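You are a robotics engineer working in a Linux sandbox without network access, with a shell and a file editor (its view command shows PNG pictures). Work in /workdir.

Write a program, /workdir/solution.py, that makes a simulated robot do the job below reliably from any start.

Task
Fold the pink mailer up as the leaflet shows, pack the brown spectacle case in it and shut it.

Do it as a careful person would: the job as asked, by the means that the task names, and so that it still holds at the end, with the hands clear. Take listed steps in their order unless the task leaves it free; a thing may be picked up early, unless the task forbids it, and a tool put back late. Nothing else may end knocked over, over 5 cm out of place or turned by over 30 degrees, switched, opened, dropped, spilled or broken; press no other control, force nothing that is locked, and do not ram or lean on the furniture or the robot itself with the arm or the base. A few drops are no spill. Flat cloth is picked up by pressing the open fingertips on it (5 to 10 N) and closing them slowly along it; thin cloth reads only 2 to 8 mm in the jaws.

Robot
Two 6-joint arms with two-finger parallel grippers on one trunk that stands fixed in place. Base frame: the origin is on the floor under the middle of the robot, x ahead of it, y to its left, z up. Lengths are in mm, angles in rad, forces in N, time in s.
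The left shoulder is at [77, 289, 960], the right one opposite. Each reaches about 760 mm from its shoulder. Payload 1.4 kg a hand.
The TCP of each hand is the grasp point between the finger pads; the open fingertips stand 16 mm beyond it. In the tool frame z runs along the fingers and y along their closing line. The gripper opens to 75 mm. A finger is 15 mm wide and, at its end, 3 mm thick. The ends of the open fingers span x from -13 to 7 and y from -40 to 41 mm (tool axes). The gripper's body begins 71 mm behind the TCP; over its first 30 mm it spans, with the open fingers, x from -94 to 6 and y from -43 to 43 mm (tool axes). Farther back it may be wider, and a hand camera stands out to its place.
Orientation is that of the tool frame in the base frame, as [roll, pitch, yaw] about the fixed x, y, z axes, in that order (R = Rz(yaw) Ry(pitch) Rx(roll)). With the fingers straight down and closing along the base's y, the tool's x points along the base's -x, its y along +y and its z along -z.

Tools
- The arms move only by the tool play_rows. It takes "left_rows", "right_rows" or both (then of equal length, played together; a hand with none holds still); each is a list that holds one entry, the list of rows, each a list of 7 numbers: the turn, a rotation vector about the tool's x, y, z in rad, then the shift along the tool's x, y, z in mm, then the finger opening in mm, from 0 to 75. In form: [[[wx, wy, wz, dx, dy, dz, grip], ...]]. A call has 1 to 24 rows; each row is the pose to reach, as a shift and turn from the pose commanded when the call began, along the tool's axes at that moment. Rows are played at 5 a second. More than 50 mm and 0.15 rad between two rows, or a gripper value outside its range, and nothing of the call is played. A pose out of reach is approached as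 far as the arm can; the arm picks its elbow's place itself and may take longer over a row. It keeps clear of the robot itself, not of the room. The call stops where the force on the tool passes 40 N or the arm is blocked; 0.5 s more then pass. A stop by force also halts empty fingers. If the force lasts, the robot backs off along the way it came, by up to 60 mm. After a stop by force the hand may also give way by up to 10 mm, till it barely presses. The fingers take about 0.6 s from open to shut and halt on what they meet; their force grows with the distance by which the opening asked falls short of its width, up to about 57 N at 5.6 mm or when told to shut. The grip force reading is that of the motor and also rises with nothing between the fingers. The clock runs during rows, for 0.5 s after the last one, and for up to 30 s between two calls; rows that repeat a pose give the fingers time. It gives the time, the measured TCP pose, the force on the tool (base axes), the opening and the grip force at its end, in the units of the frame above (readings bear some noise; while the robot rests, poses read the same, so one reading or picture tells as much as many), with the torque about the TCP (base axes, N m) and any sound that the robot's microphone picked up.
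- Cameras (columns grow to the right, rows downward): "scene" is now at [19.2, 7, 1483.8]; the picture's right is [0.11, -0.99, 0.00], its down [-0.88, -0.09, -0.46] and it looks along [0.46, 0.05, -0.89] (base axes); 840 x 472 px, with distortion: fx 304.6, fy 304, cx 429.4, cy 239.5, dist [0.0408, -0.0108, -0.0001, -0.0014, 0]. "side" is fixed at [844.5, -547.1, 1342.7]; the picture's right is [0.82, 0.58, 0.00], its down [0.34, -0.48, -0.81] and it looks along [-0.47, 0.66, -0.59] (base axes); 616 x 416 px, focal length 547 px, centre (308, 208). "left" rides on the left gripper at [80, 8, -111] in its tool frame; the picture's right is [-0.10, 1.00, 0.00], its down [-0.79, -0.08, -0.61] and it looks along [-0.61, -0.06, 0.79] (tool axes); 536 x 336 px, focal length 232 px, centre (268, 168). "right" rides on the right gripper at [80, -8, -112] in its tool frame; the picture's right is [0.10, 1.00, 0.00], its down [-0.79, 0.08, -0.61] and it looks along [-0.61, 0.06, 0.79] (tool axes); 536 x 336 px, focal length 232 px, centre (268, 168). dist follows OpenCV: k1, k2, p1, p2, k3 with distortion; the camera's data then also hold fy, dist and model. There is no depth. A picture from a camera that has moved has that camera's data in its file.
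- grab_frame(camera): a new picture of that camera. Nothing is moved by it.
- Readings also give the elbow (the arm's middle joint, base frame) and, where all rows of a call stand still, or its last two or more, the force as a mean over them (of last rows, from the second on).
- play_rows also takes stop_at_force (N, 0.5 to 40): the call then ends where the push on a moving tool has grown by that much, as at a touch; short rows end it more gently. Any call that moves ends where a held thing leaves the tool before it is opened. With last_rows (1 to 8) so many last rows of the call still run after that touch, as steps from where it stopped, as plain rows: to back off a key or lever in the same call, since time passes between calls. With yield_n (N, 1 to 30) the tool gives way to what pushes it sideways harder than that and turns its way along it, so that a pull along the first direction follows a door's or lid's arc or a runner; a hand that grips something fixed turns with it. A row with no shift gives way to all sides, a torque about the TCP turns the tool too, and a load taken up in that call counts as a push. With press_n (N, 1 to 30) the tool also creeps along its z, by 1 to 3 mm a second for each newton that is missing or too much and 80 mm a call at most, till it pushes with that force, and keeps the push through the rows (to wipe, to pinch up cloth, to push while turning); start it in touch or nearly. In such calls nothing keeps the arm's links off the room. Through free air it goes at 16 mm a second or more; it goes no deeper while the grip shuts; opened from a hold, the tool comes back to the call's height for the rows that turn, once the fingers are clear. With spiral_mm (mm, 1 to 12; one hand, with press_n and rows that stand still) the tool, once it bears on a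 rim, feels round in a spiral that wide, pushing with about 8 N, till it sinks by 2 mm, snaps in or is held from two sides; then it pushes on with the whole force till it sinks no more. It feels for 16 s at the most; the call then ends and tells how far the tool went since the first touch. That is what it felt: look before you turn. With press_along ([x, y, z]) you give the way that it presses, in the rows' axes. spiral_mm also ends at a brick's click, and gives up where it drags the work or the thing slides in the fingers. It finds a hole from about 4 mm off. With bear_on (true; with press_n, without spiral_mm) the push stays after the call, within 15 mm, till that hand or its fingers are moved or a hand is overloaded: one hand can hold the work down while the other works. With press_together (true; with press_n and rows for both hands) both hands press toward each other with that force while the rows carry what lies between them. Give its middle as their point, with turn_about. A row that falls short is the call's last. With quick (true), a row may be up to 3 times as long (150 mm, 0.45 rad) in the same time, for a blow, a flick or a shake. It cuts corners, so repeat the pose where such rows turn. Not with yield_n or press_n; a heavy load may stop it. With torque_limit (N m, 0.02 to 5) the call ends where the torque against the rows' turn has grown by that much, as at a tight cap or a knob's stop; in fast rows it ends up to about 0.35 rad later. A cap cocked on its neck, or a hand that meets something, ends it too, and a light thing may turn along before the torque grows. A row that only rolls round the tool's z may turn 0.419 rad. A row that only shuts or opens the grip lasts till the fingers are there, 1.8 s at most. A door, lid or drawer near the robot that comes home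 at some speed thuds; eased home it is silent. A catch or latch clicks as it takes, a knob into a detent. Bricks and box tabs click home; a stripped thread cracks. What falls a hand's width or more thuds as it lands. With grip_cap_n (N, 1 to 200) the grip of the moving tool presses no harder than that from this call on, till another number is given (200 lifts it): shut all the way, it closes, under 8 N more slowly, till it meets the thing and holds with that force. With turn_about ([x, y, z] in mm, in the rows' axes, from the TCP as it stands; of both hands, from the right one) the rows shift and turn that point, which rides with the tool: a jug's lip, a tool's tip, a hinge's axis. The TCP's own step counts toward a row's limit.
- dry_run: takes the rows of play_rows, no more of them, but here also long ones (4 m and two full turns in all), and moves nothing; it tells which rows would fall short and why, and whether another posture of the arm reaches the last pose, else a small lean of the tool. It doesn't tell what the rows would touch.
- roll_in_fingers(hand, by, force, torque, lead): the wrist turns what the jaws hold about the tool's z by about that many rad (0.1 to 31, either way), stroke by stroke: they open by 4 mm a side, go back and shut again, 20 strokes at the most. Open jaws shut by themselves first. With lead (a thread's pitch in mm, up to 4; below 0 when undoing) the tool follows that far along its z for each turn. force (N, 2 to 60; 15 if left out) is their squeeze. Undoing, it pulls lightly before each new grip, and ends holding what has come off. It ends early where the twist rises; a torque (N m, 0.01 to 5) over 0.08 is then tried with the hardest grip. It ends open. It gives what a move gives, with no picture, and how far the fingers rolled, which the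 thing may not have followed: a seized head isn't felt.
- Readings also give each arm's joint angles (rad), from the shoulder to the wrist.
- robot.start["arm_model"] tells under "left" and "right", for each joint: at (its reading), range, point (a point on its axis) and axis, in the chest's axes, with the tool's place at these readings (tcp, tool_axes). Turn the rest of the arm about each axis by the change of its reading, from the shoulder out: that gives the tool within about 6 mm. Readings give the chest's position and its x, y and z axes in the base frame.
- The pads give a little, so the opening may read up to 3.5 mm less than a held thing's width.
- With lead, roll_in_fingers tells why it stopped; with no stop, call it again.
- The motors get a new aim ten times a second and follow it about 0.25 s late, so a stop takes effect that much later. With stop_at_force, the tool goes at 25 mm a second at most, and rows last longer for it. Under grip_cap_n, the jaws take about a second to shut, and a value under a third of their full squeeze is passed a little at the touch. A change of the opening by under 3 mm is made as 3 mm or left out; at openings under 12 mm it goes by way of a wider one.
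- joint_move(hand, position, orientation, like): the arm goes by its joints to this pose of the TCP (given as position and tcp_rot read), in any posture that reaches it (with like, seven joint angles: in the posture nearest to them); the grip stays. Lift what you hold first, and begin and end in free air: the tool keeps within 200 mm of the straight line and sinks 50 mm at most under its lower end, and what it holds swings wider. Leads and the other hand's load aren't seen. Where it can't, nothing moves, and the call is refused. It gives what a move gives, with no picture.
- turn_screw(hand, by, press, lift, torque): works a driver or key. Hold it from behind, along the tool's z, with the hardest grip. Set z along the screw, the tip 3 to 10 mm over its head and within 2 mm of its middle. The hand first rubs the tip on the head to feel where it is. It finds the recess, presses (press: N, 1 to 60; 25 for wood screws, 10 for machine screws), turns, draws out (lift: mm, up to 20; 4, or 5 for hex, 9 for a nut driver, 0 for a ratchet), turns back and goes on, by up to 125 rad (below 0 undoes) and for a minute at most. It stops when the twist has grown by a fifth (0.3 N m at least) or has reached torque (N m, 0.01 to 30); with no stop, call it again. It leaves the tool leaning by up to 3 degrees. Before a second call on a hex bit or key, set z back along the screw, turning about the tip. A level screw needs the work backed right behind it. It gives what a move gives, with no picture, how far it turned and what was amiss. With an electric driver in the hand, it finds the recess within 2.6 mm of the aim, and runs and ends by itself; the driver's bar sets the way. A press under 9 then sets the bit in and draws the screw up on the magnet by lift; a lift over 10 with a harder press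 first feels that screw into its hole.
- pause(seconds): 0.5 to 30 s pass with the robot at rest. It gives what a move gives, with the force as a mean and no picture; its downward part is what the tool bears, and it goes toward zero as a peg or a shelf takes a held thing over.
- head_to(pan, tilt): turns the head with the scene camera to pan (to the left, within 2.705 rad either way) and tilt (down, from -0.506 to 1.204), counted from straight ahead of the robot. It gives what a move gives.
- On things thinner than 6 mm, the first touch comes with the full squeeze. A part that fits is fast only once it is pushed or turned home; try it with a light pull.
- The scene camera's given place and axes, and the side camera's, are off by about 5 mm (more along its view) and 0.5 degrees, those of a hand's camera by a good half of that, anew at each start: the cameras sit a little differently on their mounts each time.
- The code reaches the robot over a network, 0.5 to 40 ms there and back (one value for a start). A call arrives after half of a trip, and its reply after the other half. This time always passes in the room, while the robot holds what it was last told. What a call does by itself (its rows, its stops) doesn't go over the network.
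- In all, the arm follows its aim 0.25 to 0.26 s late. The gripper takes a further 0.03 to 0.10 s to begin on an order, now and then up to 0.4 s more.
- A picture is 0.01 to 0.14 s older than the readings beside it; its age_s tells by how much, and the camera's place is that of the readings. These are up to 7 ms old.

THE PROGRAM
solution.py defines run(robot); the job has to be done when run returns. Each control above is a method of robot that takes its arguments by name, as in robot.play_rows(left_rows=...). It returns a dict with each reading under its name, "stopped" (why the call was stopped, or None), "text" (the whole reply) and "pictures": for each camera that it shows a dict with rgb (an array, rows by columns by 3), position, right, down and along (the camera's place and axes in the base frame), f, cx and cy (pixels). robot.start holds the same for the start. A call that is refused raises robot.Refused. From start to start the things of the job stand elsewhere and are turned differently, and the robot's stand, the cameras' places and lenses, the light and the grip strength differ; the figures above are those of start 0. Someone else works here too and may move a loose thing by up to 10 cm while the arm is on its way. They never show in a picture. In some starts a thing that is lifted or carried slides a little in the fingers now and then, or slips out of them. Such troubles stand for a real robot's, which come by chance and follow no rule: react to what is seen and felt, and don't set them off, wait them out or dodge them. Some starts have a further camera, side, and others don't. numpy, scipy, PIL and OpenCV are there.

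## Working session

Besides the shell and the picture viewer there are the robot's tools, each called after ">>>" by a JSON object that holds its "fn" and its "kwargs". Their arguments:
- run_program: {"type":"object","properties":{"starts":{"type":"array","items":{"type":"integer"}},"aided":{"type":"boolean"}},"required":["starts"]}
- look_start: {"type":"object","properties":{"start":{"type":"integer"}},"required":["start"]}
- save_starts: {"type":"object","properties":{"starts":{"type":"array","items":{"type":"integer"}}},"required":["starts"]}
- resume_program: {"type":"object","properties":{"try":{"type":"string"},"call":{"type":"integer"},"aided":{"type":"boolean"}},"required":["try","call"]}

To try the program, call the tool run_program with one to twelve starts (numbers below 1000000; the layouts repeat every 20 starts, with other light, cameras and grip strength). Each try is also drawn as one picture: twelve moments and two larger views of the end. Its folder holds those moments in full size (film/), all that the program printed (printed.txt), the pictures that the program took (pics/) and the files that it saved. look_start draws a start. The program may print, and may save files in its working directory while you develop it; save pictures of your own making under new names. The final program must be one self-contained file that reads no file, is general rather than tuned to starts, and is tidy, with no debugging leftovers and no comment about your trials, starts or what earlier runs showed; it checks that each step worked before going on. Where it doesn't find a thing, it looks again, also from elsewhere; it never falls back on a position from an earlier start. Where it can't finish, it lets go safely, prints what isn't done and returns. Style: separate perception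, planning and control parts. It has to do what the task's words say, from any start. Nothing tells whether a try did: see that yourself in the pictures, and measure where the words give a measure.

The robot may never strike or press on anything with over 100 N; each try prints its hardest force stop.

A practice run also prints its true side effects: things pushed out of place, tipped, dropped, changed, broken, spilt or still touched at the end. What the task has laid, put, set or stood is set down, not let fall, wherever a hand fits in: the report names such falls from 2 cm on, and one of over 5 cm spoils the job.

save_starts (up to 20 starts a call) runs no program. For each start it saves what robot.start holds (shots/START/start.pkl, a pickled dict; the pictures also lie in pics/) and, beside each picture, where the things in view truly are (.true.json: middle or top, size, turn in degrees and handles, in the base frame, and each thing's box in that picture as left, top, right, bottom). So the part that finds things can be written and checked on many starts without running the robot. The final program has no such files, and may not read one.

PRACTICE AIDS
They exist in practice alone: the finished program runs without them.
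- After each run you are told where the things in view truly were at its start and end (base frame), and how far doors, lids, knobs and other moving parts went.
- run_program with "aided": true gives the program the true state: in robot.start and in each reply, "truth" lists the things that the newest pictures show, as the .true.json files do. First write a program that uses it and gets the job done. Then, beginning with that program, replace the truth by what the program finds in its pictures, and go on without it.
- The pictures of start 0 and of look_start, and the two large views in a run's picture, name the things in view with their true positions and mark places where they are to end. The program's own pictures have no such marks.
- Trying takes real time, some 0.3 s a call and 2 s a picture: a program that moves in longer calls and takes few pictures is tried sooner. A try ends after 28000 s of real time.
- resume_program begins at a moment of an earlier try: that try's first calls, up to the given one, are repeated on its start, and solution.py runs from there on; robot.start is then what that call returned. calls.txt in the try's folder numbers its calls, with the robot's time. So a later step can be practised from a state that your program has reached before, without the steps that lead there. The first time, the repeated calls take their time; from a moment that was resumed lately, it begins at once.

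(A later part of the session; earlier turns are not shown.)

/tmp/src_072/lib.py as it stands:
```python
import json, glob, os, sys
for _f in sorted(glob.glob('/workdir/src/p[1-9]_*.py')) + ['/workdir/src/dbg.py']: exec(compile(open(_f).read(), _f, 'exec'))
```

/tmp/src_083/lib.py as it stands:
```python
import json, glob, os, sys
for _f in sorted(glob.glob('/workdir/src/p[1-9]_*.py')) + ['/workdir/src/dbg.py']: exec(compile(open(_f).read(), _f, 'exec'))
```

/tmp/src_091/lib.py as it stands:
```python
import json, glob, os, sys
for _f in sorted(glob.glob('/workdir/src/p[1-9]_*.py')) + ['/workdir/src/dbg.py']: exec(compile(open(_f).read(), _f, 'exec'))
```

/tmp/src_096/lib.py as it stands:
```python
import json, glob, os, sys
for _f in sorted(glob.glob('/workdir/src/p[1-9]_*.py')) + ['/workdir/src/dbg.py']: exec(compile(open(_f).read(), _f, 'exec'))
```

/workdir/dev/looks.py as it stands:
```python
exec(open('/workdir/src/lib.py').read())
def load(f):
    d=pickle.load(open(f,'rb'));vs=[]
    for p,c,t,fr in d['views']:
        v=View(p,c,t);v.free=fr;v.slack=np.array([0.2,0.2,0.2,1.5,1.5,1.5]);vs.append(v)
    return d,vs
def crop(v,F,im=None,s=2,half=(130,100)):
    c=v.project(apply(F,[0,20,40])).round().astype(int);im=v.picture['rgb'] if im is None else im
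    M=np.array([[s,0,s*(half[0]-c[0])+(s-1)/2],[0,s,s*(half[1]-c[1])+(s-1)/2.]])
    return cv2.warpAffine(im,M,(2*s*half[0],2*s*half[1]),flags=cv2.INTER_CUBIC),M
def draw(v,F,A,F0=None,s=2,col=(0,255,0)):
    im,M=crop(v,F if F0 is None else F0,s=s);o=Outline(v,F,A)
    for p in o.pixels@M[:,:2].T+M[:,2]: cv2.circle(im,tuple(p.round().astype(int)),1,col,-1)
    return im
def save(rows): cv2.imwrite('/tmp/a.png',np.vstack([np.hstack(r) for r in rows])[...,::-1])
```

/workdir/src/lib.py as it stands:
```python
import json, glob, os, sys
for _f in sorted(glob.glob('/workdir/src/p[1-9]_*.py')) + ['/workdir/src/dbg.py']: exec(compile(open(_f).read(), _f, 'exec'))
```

```bash
cd /workdir/src; cat p8_steps.py
```

```text
# ------------------------------------------------------------------ the job


HANDOVER = np.array([540, -60, TABLE_Z])
PARKING = np.array([314, 104, 0])


def locate_case(bench):
    """Finds the case from afar, then from near by with the right hand's camera."""
    bench.rest(*SIDES)
    case = find_case(bench.view("scene"))
    if case is None:
        raise Trouble("the case can't be found")
    near = find_case(bench.peer("right", case[:3, 3]), case[:3, 3])
    return case if near is None else near


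def take_case(bench, side, case, grasp):
    """Grasps the case and lifts it off the table; returns the hand's way in the case's frame."""
    bench.approach(case, **{side: hovering(grasp)})
    bench.hands.follow(case, {side: [grasp.raised(30), grasp]})
    bench.hands.grip(side, 0, 30, 3)
    held = Way(inverse(case) @ bench.hands.tool(side), 0)
    if abs(bench.hands.width(side) - CASE[1]) > 7:
        raise Trouble("the case isn't in the jaws")
    bench.hands.follow(case, {side: [held.raised(18)]})
    return held


def move_case(bench, side, case, grasp, place):
    held, goal = take_case(bench, side, case, grasp), case_frame(bench.arms[side], place, grasp)
    bench.hands.follow(goal, {side: [held.raised(18), held.pushing(-Z * 2)]}, step=16)
    rep(bench, side, 'set', cams=())
    bench.hands.grip(side, OPEN, rows=2)
    bench.hands.follow(goal, {side: [grasp, grasp.raised(30), hovering(grasp)]})


def pull_case(bench, side, case, hook):
    pulled = hook.shifted(unit(hook.tool[:3, 0] * [1, 1, 0]) * 115)
    bench.approach(case, **{side: hovering(hook)})
    bench.hands.follow(case, {side: [hook.raised(30), hook, pulled, pulled.raised(70)]}, step=8)


def fetch_case(bench, case, place):
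    """Brings the case to a place, or at least nearer to the right hand."""
    for side, goal in (("right", place), ("left", HANDOVER)):
        grasp = case_grasp(bench.arms[side], case)
        if grasp:
            return move_case(bench, side, case, grasp, goal)
    for side in ("right", "left"):
        hook = case_hook(bench.arms[side], case)
        if hook:
            return pull_case(bench, side, case, hook)
    raise Trouble("the case is out of reach")


def park_case(bench, place):
    """Sets the case aside, where it's clear of the folding and easy to take."""
    for _ in range(5):
        case = locate_case(bench)
        print('case', case[:2, 3].round(), round(heading(case)), 'goal', place[:2].round(), TRUTH['C']['centre'], TRUTH['C']['yaw'], TRUTH['C']['tilt'])
        if np.linalg.norm(case[:2, 3] - place[:2]) < 25:
            return
        bench.attempt(fetch_case, case, place)
    raise Trouble("the case can't be set aside")


def slide_blank(bench, work):
    """Two fingertips slide the blank toward the work frame."""
    tracks = drag_tracks(bench.arms, bench.table, bench.frame, work)
    plans = {side: drag_ways(bench.arms[side], track, 9) for side, track in tracks.items()}
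    bench.approach(ROOM, **{side: down[0] for side, (down, _) in plans.items()})
    bench.hands.follow(ROOM, {side: down for side, (down, _) in plans.items()})
    bench.hands.drive(ROOM, {side: along for side, (_, along) in plans.items()}, step=10)
    bench.rise(60, *SIDES)
    bench.rest(*SIDES)
    bench.frame = find_blank(bench.view("scene"))[0]


def lift_side_flap(bench, side):
    """Pinches the flat inner wall against its crease and pivots, so that it keeps a set."""
    out = X * -SIDES[side]
    landing = lift_landing(out[:2] * 149.5, out, 57, 270, 15)
    bench.hold(side, landing)
    landed = bench.here(side, landing[0].point)
    bench.move(side, [lift_way(landed, out, tilt) for tilt in (-1.5, -0.5)])
    bench.hands.grip(side, 0, 13, 6)
    for tilts in ((0.5, 1.5, 2.5, 4, 6), (9, 13, 18), (24, 30), (36,), (42,), (48,)):
        ways = [lift_way(landed, out, tilt) for tilt in tilts]
        if bench.hands.width(side) < 35 or not can_reach(bench.arms[side], [bench.frame @ ways[-1].tool]):
            break
        bench.move(side, ways, grip=0, step=2)
    rep(bench, side, 'up', cams=())
    bench.hands.grip(side, OPEN)
    bench.move(side, [lift_way(landed, out, 15, 5), lift_way(landed, out, 15, 0).raised(50)], grip=OPEN)


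def lift_front_wall(bench):
    """The left hand tilts the blank by its flap, so that the right one can take the front wall."""
    outside, under, lifted, lowered = flap_lift_ways()
    bench.hold("left", [outside.raised(90), outside.raised(12), outside, under])
    bench.hands.grip("left", 0, 15, 2)
    bench.move("left", [lifted], grip=0)
    pinch = front_pinch_ways()
    bench.hold("right", [pinch[0].backed(110), pinch[0]])
    rep(bench, 'right', 'under', pinch[0].point); zs(bench)
    bench.move("left", [lowered], grip=0)
    bench.move("right", pinch[1:], grip_cap_n=200)
    bench.hands.grip("right", 0, 30, 2)
    rep(bench, 'right', 'clamp')
    bench.move("left", [under.raised(8)], grip=0)
    bench.hands.grip("left", 36, rows=1)
    bench.move("left", [outside.shifted([-10, 0, 4]), outside.shifted([-20, 0, 60])])
    bench.move("right", [pinch[-1].pushing(-Z * 4)])
    rep(bench, 'right', 'press')
    bench.move("right", [*pinch[-2::-1], pinch[0].backed(110)], grip_cap_n=200)


def scoop_back_wall(bench):
    """A press on the lifted front wall tips the lid off the table, so that a finger gets under."""
    rests = bench.angles
    hold = holding((-10, -8), 18, 12, 8, -33)
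    touch, flat = (at(hold[-1].tool[:3, :3], [-25, -56.5 - 32 * cos(a), BOARD + 32 * sin(a)])
                   for a in (rests["front"], 0))
    bench.hold("right", [touch.raised(70), touch.raised(8), touch, flat.pushing(-Z * 6)])
    rep(bench, 'right', 'seesaw', cams=('side',))
    under = scoop_ways(rests, [8])[0].shifted([4, -4, 0])
    bench.hold("left", [under.shifted([-90, -40, 90]), under.shifted([-72, -5, 25]), under.shifted([-62, 0, 0]), under])
    rep(bench, 'left', 'under', under.point, cams=('side',))
    bench.move("right", [flat, touch.raised(15), hold[-1].raised(45), *hold[1:]])
    rep(bench, 'right', 'hold', cams=('side',))
    bench.drive(left=scoop_ways(rests, [20, 32, 44, 56, 68, 78, 86, 88]))
    rep(bench, 'left', 'end', under.point, cams=('side',))
    back = scoop_ways({**rests, "back": 43}, [70, 55, 43])
    clear = back[-1].shifted([0, 10, -10])
    bench.move("left", [*back, clear, clear.shifted([-85, -10, 25]), clear.shifted([-100, -40, 80])])
    bench.leave("right")


def raise_back_wall(bench):
    """Folds the back wall far over, so that it springs back to about upright."""
    rests = bench.angles
    rest = rests["back"]
    hold = holding((20, -33), 18, 11, 28, -42)
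    bench.hold("right", hold)
    ways = back_wall_ways(rests, [*np.linspace(rest - 8, 110, 8), 119, 128, 136, 143, 149, 152, 152])
    behind = ways[0].shifted(np.array([0, sin(rest), -cos(rest)]) * np.interp(rest, [45, 80], [26, 10]) + Z * 4)
    bench.hold("left", [behind.shifted([-100, -40, 80]), behind.shifted([-80, -5, 15]), behind])
    bench.drive(left=ways, right=braced(hold[-1], ways))
    rep(bench, 'left', 'end', cams=())
    back = back_wall_ways({**rests, "back": 78}, [132, 117, 102, 89, 78])
    bench.move_both(left=back, right=[hold[-1]])
    bench.move("left", [back[-1].shifted([0, 22, -3]), back[-1].shifted([-60, 30, 20]), back[-1].shifted([-110, 15, 60])])
    bench.leave("right")


def raise_front_wall(bench):
    rests = bench.angles
    hold = holding((0, 13), 19, 182, -26, -8)
    ways = front_wall_ways(rests, [*np.linspace(rests["front"], 130, 10), 140, 148, 156, 163, 168, 168])
    bench.hold("left", hold)
    bench.hold("right", [ways[0].shifted([0, -30, 70]), ways[0].shifted([0, -14, 3]), ways[0].shifted([0, -3, 0])])
    bench.drive(right=ways, left=braced(hold[-1], ways))
    rep(bench, 'right', 'end', cams=())
    back = front_wall_ways({**rests, "front": 90}, [145, 130, 115, 100, 88])
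    bench.move_both(right=back, left=[hold[-1]])
    bench.move("right", [back[-1].shifted([0, -15, 5]), back[-1].shifted([20, -25, 70])])
    bench.leave("left")


def fold_ears(bench, side, ears):
    """One hand holds the base while the other bends ears in far enough to stay."""
    rests = dict(bench.angles)
    bench.hold(OTHER[side], holding(*EAR_HOLDS[OTHER[side]]))
    for ear in ears:
        ways = ear_ways(rests, ear, [*np.linspace(rests[ear] - 25, 140, 10), 152, 158])
        above = ways[0].backed(100) if "back" in ear else ways[0].raised(70)
        if ear == ears[0]:
            bench.approach(**{side: above})
        bench.move(side, [above, ways[0].backed(0)])
        bench.drive(**{side: ways[1:]})
        rep(bench, side, 'end', cams=('side',))
        rests[ear] = 78
        back = ear_ways(rests, ear, [140, 120, 100])
        bench.move(side, [*back, back[-1].backed(100)])
    bench.leave(OTHER[side])


def take_front_wall(bench, side):
    grasp = front_grasp(side)
    bench.hold(side, [grasp.raised(90), grasp.raised(30), grasp])
    bench.hands.grip(side, 0, 15, 3)


def leave_front_wall(bench, side):
    bench.hands.grip(side, front_grasp(side).opening, rows=2)
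    bench.move(side, [front_grasp(side).raised(90)])


def shift_tray(bench, goal):
    """Takes the tray by its front wall and slides it to a frame."""
    take_front_wall(bench, "left")
    held = Way(bench.here("left").tool, 0)
    bench.frame = goal
    bench.move("left", [held], step=6)
    leave_front_wall(bench, "left")


def square_walls(bench):
    """Sets front and back wall upright against each other, so that their ears stand low enough for the rolls."""
    come, push = squaring_ways(bench.angles)
    take_front_wall(bench, "right")
    bench.hold("left", come)
    bench.drive(2, left=push)
    rep(bench, 'left', 'end', TIP_EDGE)
    bench.move("left", [push[2].shifted([0, 8, 0]), *come[::-1]])
    leave_front_wall(bench, "right")


def hold_tray(bench, side):
    """A hand keeps the tray in place: by the roll on its side if that is closed, else by the base."""
    if not is_closed(bench.angles, side):
        return bench.hold(side, holding(*WALL_HOLDS[side]))
    grasp = roll_grasp(side)
    bench.hold(side, [grasp.raised(90), grasp.raised(40), grasp])
    bench.hands.grip(side, 0, 30, 3)
    bench.move(side, [Way(bench.here(side).tool, 0, force=-Z * 10)])


def release_tray(bench, side):
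    if is_closed(bench.angles, side):
        bench.move(side, [bench.here(side)])
        bench.hands.grip(side, roll_grasp(side).opening, rows=2)
    bench.leave(side)


def crease_side_wall(bench, side):
    """Breaks in the creases at the outer wall's top and foot, which the softer third one would spare."""
    hold_tray(bench, OTHER[side])
    sheathe = sheathe_ways(side)
    bench.hold(side, [sheathe[0].raised(90), sheathe[0].raised(12), sheathe[0]])
    bench.drive(5, **{side: sheathe[1:]})
    for radius in (51, 54, 57):
        bench.drive(5, **{side: clamp_ways(side, radius)})
        bench.hands.grip(side, 0, 45, 5)
        rep(bench, side, 'clamp', sheathe[-1].point)
        if all(bench.reaches(side, way, 15, step=5, grip=0) for way in crease_ways(side, radius)):
            break
        bench.hands.grip(side, 21)
    bench.hands.grip(side, 30)
    here = bench.here(side)
    bench.move(side, [here.backed(0), here.backed(90)])
    release_tray(bench, OTHER[side])


def crimp_side_wall(bench, side):
    """The shut jaws lean inward till the tabs click, then ease off. Returns whether they did."""
    for lean in range(0, 37, 4):
        bench.move(side, [crimp_way(side, lean, 57, min(4 + lean / 2, 12))], grip_cap_n=200)
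        clicked = "click" in bench.hands.reading["text"]
        if clicked:
            break
    rep(bench, side, f'crimp{lean}')
    for cap in (57, 38, 22, 10):
        bench.move(side, [crimp_way(side, lean + 5, cap, cap / 5)], grip_cap_n=cap)
        bench.hands.grip(side, 0, cap, 2)
    way = crimp_way(side, lean + 5, 0, 0)
    way.opening = bench.hands.width(side) + 14
    bench.move(side, [way], grip_cap_n=200)
    bench.hands.grip(side, way.opening, rows=2)
    bench.move(side, [way.backed(25), way.backed(45), way.backed(45).raised(50)])
    return clicked


def close_side_wall(bench, side):
    """Stands the outer wall up and rolls the inner one over the ears, till its tabs click."""
    rests, other = bench.angles, OTHER[side]
    hold_tray(bench, other)
    stand = stand_ways(side, np.linspace(rests[f"{side} outer"] - 10, 89, 5))
    bench.hold(side, [stand[0].backed(90), stand[0].backed(0)])
    bench.drive(6, **{side: stand[1:] + roll_over_ways(side)})
    for cap in (12, 30):
        bench.move(side, [crimp_way(side, 0, cap, 2)], grip_cap_n=cap)
        bench.hands.grip(side, 0, cap, 3)
        rep(bench, side, 'squeeze', stand[0].point)
    if bench.hands.width(side) < 5:
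        raise Trouble(f"the {side} wall isn't in the jaws")
    release_tray(bench, other)
    bench.rest(other)
    crimp_side_wall(bench, side)


def pack_case(bench):
    case = locate_case(bench)
    grasp = case_grasp(bench.arms["right"], case)
    print('case', case[:2, 3].round(), round(heading(case)), TRUTH['C']['centre'], TRUTH['C']['yaw'])
    if grasp is None:
        fetch_case(bench, case, apply(bench.frame, PARKING))
        return
    seated = seat_way(take_case(bench, "right", case, grasp))
    for shift in ([225, 10, 18], [215, -10, 72], [0, -10, 72]):
        bench.move("right", [seated.shifted(shift)], step=20)
        if abs(bench.hands.width("right") - CASE[1]) > 7:
            raise Trouble("the case has slipped")
        rep(bench, 'right', 'over', cams=())
    bench.move("right", [seated.shifted([0, 0, 55]), seated.raised(8), seated.pushing(-Z * 3)])
    rep(bench, 'right', 'down')
    seated.opening = 62
    bench.hands.grip("right", 62, rows=2)
    bench.move("right", [seated, seated.raised(55), seated.shifted([30, -30, 110])])
    bench.packed = True


def bend_flaps(bench, flaps, stages):
    """Each hand named takes a flap of the lid and leads it through folds, so that they keep a set."""
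    rests = bench.angles
    entries = {side: flap_grip_ways(rests, side, flap) for side, flap in flaps.items()}
    bench.approach(**{side: ways[0] for side, ways in entries.items()})
    bench.move_both(**entries)
    bench.hands.play({side: [(bench.hands.goal[side], NO_LOAD, 0)] * 3 for side in flaps}, grip_cap_n=30)
    for folds in stages:
        ways = {side: turned(rests, folds, flap, entries[side][-1]) for side, flap in flaps.items()}
        press = -Z * 4 / len(flaps) * (folds is not stages[-1])
        bench.hands.follow(bench.frame, {side: [way.pushing(press)] for side, way in ways.items()}, grip=0)
        rep(bench, list(flaps)[0], 'bend')
    bench.move_both(**{side: [way, way, way.backed(60)] for side, way in ways.items()})
    rep(bench, list(flaps)[0], 'free')


def bend_wings(bench):
    bend_flaps(bench, {side: f"{side} wing" for side in SIDES}, WING_FOLDS)


def bend_tuck(bench):
    bend_flaps(bench, {"left": "tuck"}, TUCK_FOLDS)


def double_wing(bench, side):
    """While the other wing is held, a bent wing is folded flat on the lid, so that it stays square."""
    other = OTHER[side]
    hold = flap_grip_ways(bench.angles, other, f"{other} wing")
    come, push, leave = wing_ways(bench.angles, side)
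    bench.hold(other, hold)
    bench.hands.grip(other, 0, 30, 3)
    held = Way(hold[-1].tool, 0, force=-Z * 2.5)
    bench.hold(side, come)
    bench.drive(3, **{side: push, other: braced(held, push)})
    bench.hands.grip(side, 0, 40, 3)
    rep(bench, side, 'flat', push[-1].point)
    bench.move(side, leave)
    rep(bench, side, 'free', push[-1].point)
    bench.move(other, [hold[-1], *hold[::-1]])


def crease_lid(bench):
    """Takes the lid down once, so that it stays half shut."""
    ways = lid_crease_ways(bench.angles)
    bench.hold("right", [ways[0].shifted([15, 5, 35]), ways[0].shifted([0, 6, 8])])
    bench.move("right", ways, step=8)
    rep(bench, 'right', 'lower', TIP_EDGE)
    bench.move("right", [ways[-1].shifted([0, 8, 40]), ways[-1].shifted([0, 30, 85]), ways[-1].shifted([40, 30, 110])])


def hook_lid(bench, hook):
    bench.hold("left", [hook.shifted([-110, 35, 70]), hook.shifted([0, 22, 28]), hook.shifted([0, 10, 4]), hook.shifted([0, 3, 0])])


def unhook_lid(bench):
    bench.move("left", bench.entries["left"][::-1])


def fold_tuck(bench):
    """While the left hand holds the lid ajar, the right one takes the tuck flap well past square."""
    hook, fold = tuck_crease_ways(bench.angles)
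    hook_lid(bench, hook[0])
    bench.hold("right", [fold[0].shifted([60, -22, 40]), fold[0].shifted([0, -14, 4])])
    bench.chase(left=hook[:1] * 2 + hook, right=[fold[0].shifted([0, -y, 4]) for y in (6, 0)] + fold)
    rep(bench, 'right', 'bent', TIP_EDGE)
    bench.move_both(right=[way.shifted(0) for way in fold[-2:1:-2]] + [fold[1].shifted([0, -15, 0])], left=[hook[0].shifted([0, 5, 0])])
    bench.move("right", bench.entries["right"])
    unhook_lid(bench)


def shut_lid(bench):
    """The left hand brings the lid down while the right one steers the tuck flap inside the front wall."""
    hook, tuck = tuck_in_ways(bench.angles)
    hook_lid(bench, hook[0])
    bench.hold("right", [tuck[0].shifted([50, -15, 40]), tuck[0].shifted([0, 0, 8])])
    bench.chase(left=hook, right=tuck)
    rep(bench, 'right', 'in', TIP_EDGE)
    way = bench.here("right")
    bench.move_both(right=[way.shifted([0, -20, 8]), way.shifted([70, -40, 40])], left=[hook_way(78, 4)])
    rep(bench, 'left', 'alone', hook[0].point)
    bench.drive(6, left=[hook_way(lid, 5) for lid in (82, 88)])
    rep(bench, 'left', 'shut', hook[0].point)
    unhook_lid(bench)


def press_lid(bench):
    """Presses the lid home near its front edge."""
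    touch = lid_way(bench.angles["lid"], 0, 92)
    bench.hold("left", [touch.raised(60), touch.raised(10), touch])
    bench.move("left", [lid_way(90, 2, 92), lid_way(90, 10, 92)], step=4)
    rep(bench, 'left', 'home', TIP_EDGE)
    bench.rise(50, "left")
```

```bash
cd /workdir/src; sed -n 1,260p p6_plan.py
```

```text
# ------------------------------------------------------------------ planning


def stance(camera, lean_x=0.0, lean_y=0.0):
    """A hand pointing down, its camera toward that bearing, its wrist leant toward x and y."""
    return rotation(np.radians([-lean_y, lean_x, 0])) @ turn(Z, camera) @ np.diag([1.0, -1, -1])


def at(matrix, place, point=TIP, opening=0.0, **push):
    """The way that brings a point of the hand to a place."""
    return Way(pose(matrix, np.asarray(place, float) - matrix @ point), opening, point, **push)


def pad(matrix, toward, opening=OPEN):
    """The inner edge of the fingertip that lies in that direction."""
    return TIP + Y * np.sign(matrix[:, 1] @ toward) * opening / 2


HAND_HULL = np.vstack([finger_corners(1, OPEN), finger_corners(-1, OPEN), PALM, CAMERA_BODY])
INWARD = unit([1, 1, 0])


def is_clear(arm, joints, floor, depth):
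    """Whether hand and wrist are above a height, off the robot's body and not too far in."""
    tool, axles, _ = arm.chain(joints)
    points = np.vstack([apply(tool, HAND_HULL), axles[3:] - [40, 0, 40]])
    return (points[:, 2].min() > floor and (points @ INWARD).max() < depth
            and not ((points[:, 0] < 215) & (points[:, 2] < 875)).any()
            and np.linalg.norm(points[:, :2], axis=1).min() > 190
            and (joints > arm.limits[0] + 0.05).all() and (joints < arm.limits[1] - 0.05).all())


def rest_joints(arm):
    s = SIDES[arm.side]
    return arm.solve(pose(stance(180 - 20 * s), [270, 370 * s, 980]), arm.home)[0]


def survey_joints(arm, frame, count=8):
    """Postures as unlike as may be, one after another, from which the hand sees the blank."""
    random, depth = np.random.default_rng(0), frame[:3, 3] @ INWARD + 200
    start, options = rest_joints(arm), []
    for _ in range(600):
        target = apply(frame, [random.uniform(-60, 60), random.uniform(-30, 70), 0])
        home = bearing(arm.points[1] - target)
        toward, lean = home + random.uniform(-120, 120), random.uniform(0, 45)
        matrix = stance(home + random.uniform(-100, 100), lean * cos(toward), lean * sin(toward))
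        camera = pose(matrix, [0, 0, 0]) @ arm.mount
        place = target - camera[:3, 2] * random.uniform(250, 340) - camera[:3, 3]
        if camera[2, 2] < -0.6:
            joints, miss = arm.solve(pose(matrix, place), start)
            if miss < 1 and 0.5 < joints[2] < 2.7 and is_clear(arm, joints, TABLE_Z + 80, depth):
                options.append(joints)
        if len(options) == 60:
            break
    chosen = [np.median(options, 0)]
    while len(chosen) <= count:
        chosen.append(max(options, key=lambda a: min(np.linalg.norm(a - b) for b in chosen)))
    route, left = [start], chosen[1:]
    while left:
        route.append(left.pop(np.argmin([np.linalg.norm(a - route[-1]) for a in left])))
    return route[1:]


def lookout_joints(arm, target, toward, distance=420):
    """The posture in which the hand's camera looks at the target from that bearing."""
    matrix = stance(toward)
    camera = pose(matrix, [0, 0, 0]) @ arm.mount
    for rise in np.arange(0, 41, 10):
        tilt = turn(np.cross(Z, matrix[:, 0]), rise)
        place = target - tilt @ (camera[:3, 2] * distance + camera[:3, 3])
        joints, miss = arm.solve(pose(tilt @ matrix, place), arm.home)
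        if miss < 1 and joints[2] > 0.4:
            break
    return joints


def work_frame(table):
    """Where on the table the mailer is folded: between the arms, its lid away from them."""
    footing = [(98, -56, 0), (0, -108, 0), (200, 0, 0)]
    for y in range(-20, 200, 5):
        frame = on_table(425, y, -70)
        if least_margin(table, apply(frame, footing)) > 20:
            return frame
    raise Trouble("there is no room on the table to fold the mailer")


def can_reach(arm, tools):
    joints = arm.home
    for tool in tools:
        joints, miss = arm.solve(tool, joints)
        if miss > 1 or joints[2] < 0.3:
            return False
    return True


def hovering(way):
    return way.raised(30).backed(35)


def easiest(arm, case, options, scales, way_for):
    """The way for the smallest options that the arm reaches, in the case's frame, or None."""
    for option in sorted(product(*options), key=lambda option: np.linalg.norm(np.divide(option, scales))):
        way = way_for(*option)
        if can_reach(arm, [case @ stage.tool for stage in (hovering(way), way.raised(30), way)]):
            return way
    return None


def case_grasp(arm, case):
    """The jaws across the case, the wrist leaning toward its nearer end."""
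    end, flank = np.sign(apply(inverse(case), arm.points[1])[:2])

    def way_for(lean, tilt, along):
        matrix = turn(X, -flank * tilt) @ stance(90 - 90 * end, end * lean)
        return at(matrix, [end * along, 0, 5 + 40 * sin(tilt) + max(lean - 33, 0) / 2], opening=OPEN)

    return easiest(arm, case, ((0, 15, 30, 40, 47), (0, 6, 12), (0, 20, 40, 55)), (25, 8, 22), way_for)


def case_hook(arm, case):
    """Both fingertips behind a case that lies too far off and broadside to be grasped."""
    end, flank = np.sign(apply(inverse(case), arm.points[1])[:2])

    def way_for(lean, skew, along):
        toward = flank * (90 - skew * end)
        return at(stance(toward, lean * cos(toward), lean * sin(toward)),
                  [end * along, -flank * (42 + 37 * sin(skew)), 18], TIP_EDGE, OPEN)

    return easiest(arm, case, ((30, 40, 45, 50), (0, 15, 30), (0, 20, 40)), (25, 15, 20), way_for)


def case_frame(arm, place, grasp):
    """The case at a place, with the end by which it's grasped toward the arm's shoulder."""
    return on_table(*place[:2], bearing(arm.points[1] - place) + 180 * (grasp.tool[0, 0] < 0))


def seat_way(held):
    """Sets the held case down on the base, the wrist leaning to the right and away from the lid."""
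    level = max((pose(turn(Z, yaw), Z * BOARD) @ held.tool for yaw in (0, 180)), key=lambda tool: tool[0, 0])
    tilt = 10 - np.degrees(np.arcsin(level[1, 2]))
    return at(turn(X, tilt) @ level[:3, :3], apply(level, TIP) + Z * 12 * abs(sin(tilt)))


def pressing(arm, place, **push):
    """A shut hand on a place near the table, leaning toward its shoulder as far as it must."""
    home = arm.points[1] - place
    lean, toward = np.clip((np.linalg.norm(home[:2]) - 430) / 3.8, 0, 50), bearing(home)
    return at(stance(toward, lean * cos(toward), lean * sin(toward)), place, **push)


def drag_tracks(arms, table, frame, goal):
    """For each hand, the track of a spot on the blank by which it's slid toward the goal."""
    spots = np.array(list(product(range(-190, 191, 20), range(-90, 251, 20), [BOARD])))
    rim = 18 * np.array([(cos(a), sin(a), 0) for a in range(0, 360, 45)])
    spots = spots[(panel_at(spots[:, None] + rim) >= 0).all(1)]
    for share in (1, 0.6, 0.3):
        tracks = np.stack([apply(between(frame, goal, part), spots)
                           for part in np.linspace(0, share, 9)], 1)
        usable = np.array([t[:, 0].min() > 315 and least_margin(table, t) > 25 for t in tracks])
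        reach = [np.linalg.norm(tracks - arm.points[1], axis=2).max(1) for arm in arms.values()]
        strain = [np.where(usable & (r < 635), np.maximum(r, 520), np.inf) for r in reach]
        apart = tracks[:, None] - tracks[None]
        span = np.linalg.norm(apart[:, :, 0], axis=-1)
        cost = np.where((span > 200) & (apart[..., 1].min(-1) > 150),
                        strain[0][:, None] + strain[1] - span / 3, np.inf)
        if np.isfinite(cost.min()):
            return dict(zip(arms, tracks[list(np.unravel_index(cost.argmin(), cost.shape))]))
    raise Trouble("the blank is out of the hands' reach")


def drag_ways(arm, track, press):
    """The ways of a hand that comes down on a spot, and of one that slides it along a track."""
    down, length = -Z * press, np.linalg.norm(track[-1] - track[0])
    drive = (track[-1] - track[0]) / max(length, 10)
    return ([pressing(arm, track[0] + Z * 50), pressing(arm, track[0] + Z * 4),
             pressing(arm, track[0], force=down)],
            [pressing(arm, place, force=down + 0.5 * press * drive, drive=drive)
             for place in [*track, track[-1]]])


def lift_landing(crease, out, width, camera, lean):
    """Open fingers astride a flap: one comes down just inside its crease, one beyond its edge.

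    The wrist leans along the crease, toward the camera's side.
    """
    matrix = turn(np.cross(out, Z), -4.5) @ stance(camera, lean * cos(camera), lean * sin(camera))
    inset = min(20, OPEN - 3 - width)
    opening = min(width + inset + 5, OPEN)
    way = at(matrix, np.array([*crease, BOARD]) - out * inset, pad(matrix, -out, opening), opening)
    return [way.raised(80), way.raised(12), way.raised(4), way.pushing(-Z * 15)]


def lift_way(landed, out, tilt, press=21):
    """The hand pivots on the inner fingertip, so that the outer one takes the flap's edge up."""
    return at(turn(np.cross(out, Z), tilt) @ landed.tool[:3, :3], landed.place(), landed.point,
              landed.opening, force=-Z * press)


def flap_lift_ways():
    """Jaws outside the left flap and over it, then with the blank tilted a lot and a little."""
    outside, under = (astride("left", out, 7, 30, 45, 2) for out in (220, 194))
    return [outside, under] + [at(turn(X, -tilt) @ under.tool[:3, :3], [-out, 0, height], under.point)
                               for tilt, out, height in ((6, 190, 110), (4, 197, 50))]


def front_pinch_ways():
    """Jaws that slide over the lifted front wall and shut on it, bending it up."""
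    matrix = turn(X, 40) @ stance(0, 30)
    return [at(matrix, [28, y, z], pad(matrix, -Y, opening), opening) for y, z, opening in
            ((-91, 6, 62), (-90, 6, 45), (-89, 7, 30), (-80, 13, 15), (-68, 22, 0))]


def through(keys, step=16):
    """Rows of numbers filled in between, so that the first one changes by a step at most."""
    keys = np.array(keys, float)
    rows = [keys[0]]
    for a, b in zip(keys, keys[1:]):
        count = max(1, int(np.ceil(abs(b[0] - a[0]) / step)))
        rows += [a + (b - a) * (k + 1) / count for k in range(count)]
    return rows


def folding(rests, folds, panel, spot, matrix, point=TIP, opening=0.0, stay=0.0):
    """The way that holds creases at the given angles by pushing on a spot of a panel's outside.

    stay is a further force toward the crease, which keeps the finger on and the mailer down.
    """
    poses = panel_poses({**rests, **folds})
    frame, (creases, axes) = poses[NAMES.index(panel)], crease_lines(poses)
    place = apply(frame, [*spot, -BOARD / 2])
    levers = [np.cross(axes[j], place - creases[j]) for j in map(NAMES.index, folds)]
    moments = [crease_moment(name, angle, rests.get(name, 0)) for name, angle in folds.items()]
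    force = np.linalg.lstsq(levers, moments, rcond=None)[0] - frame[:3, :3] @ PANELS[panel][2] * stay
    return at(matrix, place, point, opening, force=force, drive=frame[:3, 2])


def rolling(rests, folds, panel, edge, matrix, opening, stay=0.0, depth=13, back=False):
    """A finger that takes a panel along by its edge and rolls over that onto its face.

    It reaches past the edge by the depth, and pushes with the pad of the outer finger
    or else with the back of the inner one.
    """
    out, frame = PANELS[panel][2], panel_poses({**rests, **folds})[NAMES.index(panel)]
    facing = Y * np.sign(matrix[:, 1] @ -out)
    tip = TIP + facing * (opening / 2 + 2.5 if back else -opening / 2)
    shank = tip + depth * (0.27 * back * facing - Z)
    if matrix @ (tip - shank) @ frame[:3, 2] > 0:
        return folding(rests, folds, panel, edge - out[:2] * depth, matrix, tip, opening, stay)
    askew = 1 - (matrix @ facing @ frame[:3, 2]) ** 2
    return folding(rests, folds, panel, edge, matrix, shank, opening, stay + 2.5 * askew ** 0.5)


def holding(place, force, *lean):
    """A shut hand that comes down on the base to keep it from sliding."""
    way = at(stance(*lean), [*place, BOARD])
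    above = way.backed(90)
    return [above.shifted(-Y * max(above.place()[1] + 30, 0)), way.raised(14), way.raised(4),
            way.pushing(-Z * force)]
```

```bash
cd /workdir; ls runs/*/look*.pkl | wc -l; for d in runs/*; do n=$(ls $d/look*.pkl 2>/dev/null | wc -l); [ $n -gt 0 ] && echo -n "$(basename $d):$n "; done; echo; ls -l --time-style=full-iso runs/099_start23/look{01,07,14}.pkl runs/099_start26/out.txt runs/099_start28/out.txt | cut -c30-; cat > dev/t/i1.py <<'E'
exec(open('/workdir/dev/looks.py').read())
R=[]
for f in sys.argv[1:]:
    d,vs=load('/workdir/runs/'+f+'.pkl')
    R.append([cv2.resize(v.picture['rgb'],(536,336),interpolation=cv2.INTER_AREA) for v in vs])
save(R)
E
python3 dev/t/i1.py 099_start23/look07 099_start23/look14 091_start1/look23
```

```text
264
021_start6:8 022_start6:2 023_start0:8 025_start0:3 026_start0:3 028_start0:1 029_start0:1 030_start0:2 031_start0:2 032_start0:2 033_start0:2 034_start0:2 035_start0:2 036_start0:1 037_start0:1 040_start0:1 041_start0:1 042_start0:1 043_start0:1 044_start0:2 045_start0:2 046_start0:1 047_start0:1 049_start0:7 049_start1:10 049_start2:10 049_start6:6 049_start7:6 050_start1:3 051_start1:1 052_start1:1 053_start1:1 054_start1:1 055_start1:1 057_start0:3 060_start0:1 061_start0:1 062_start0:1 065_start0:1 067_start0:4 068_start0:2 069_start0:3 070_start0:4 071_start0:1 072_start0:3 073_start0:2 074_start0:2 075_start0:1 076_start0:3 077_start0:1 078_start0:1 079_start0:2 080_start0:2 081_start0:1 082_start0:1 083_start0:1 084_start1:22 084_start6:24 086_start1:1 087_start1:14 089_start1:4 090_start1:11 091_start1:14 092_start1:2 093_start1:3 094_start1:1 095_start1:1 096_start1:2 097_start1:2 098_start1:3 099_start23:22 
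953 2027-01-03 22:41:34.883347003 +0000 runs/099_start23/look01.pkl
011 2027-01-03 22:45:51.718062295 +0000 runs/099_start23/look07.pkl
177 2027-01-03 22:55:00.750217343 +0000 runs/099_start23/look14.pkl
656 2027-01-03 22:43:14.018809692 +0000 runs/099_start26/out.txt
653 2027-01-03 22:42:43.238808394 +0000 runs/099_start28/out.txt
```

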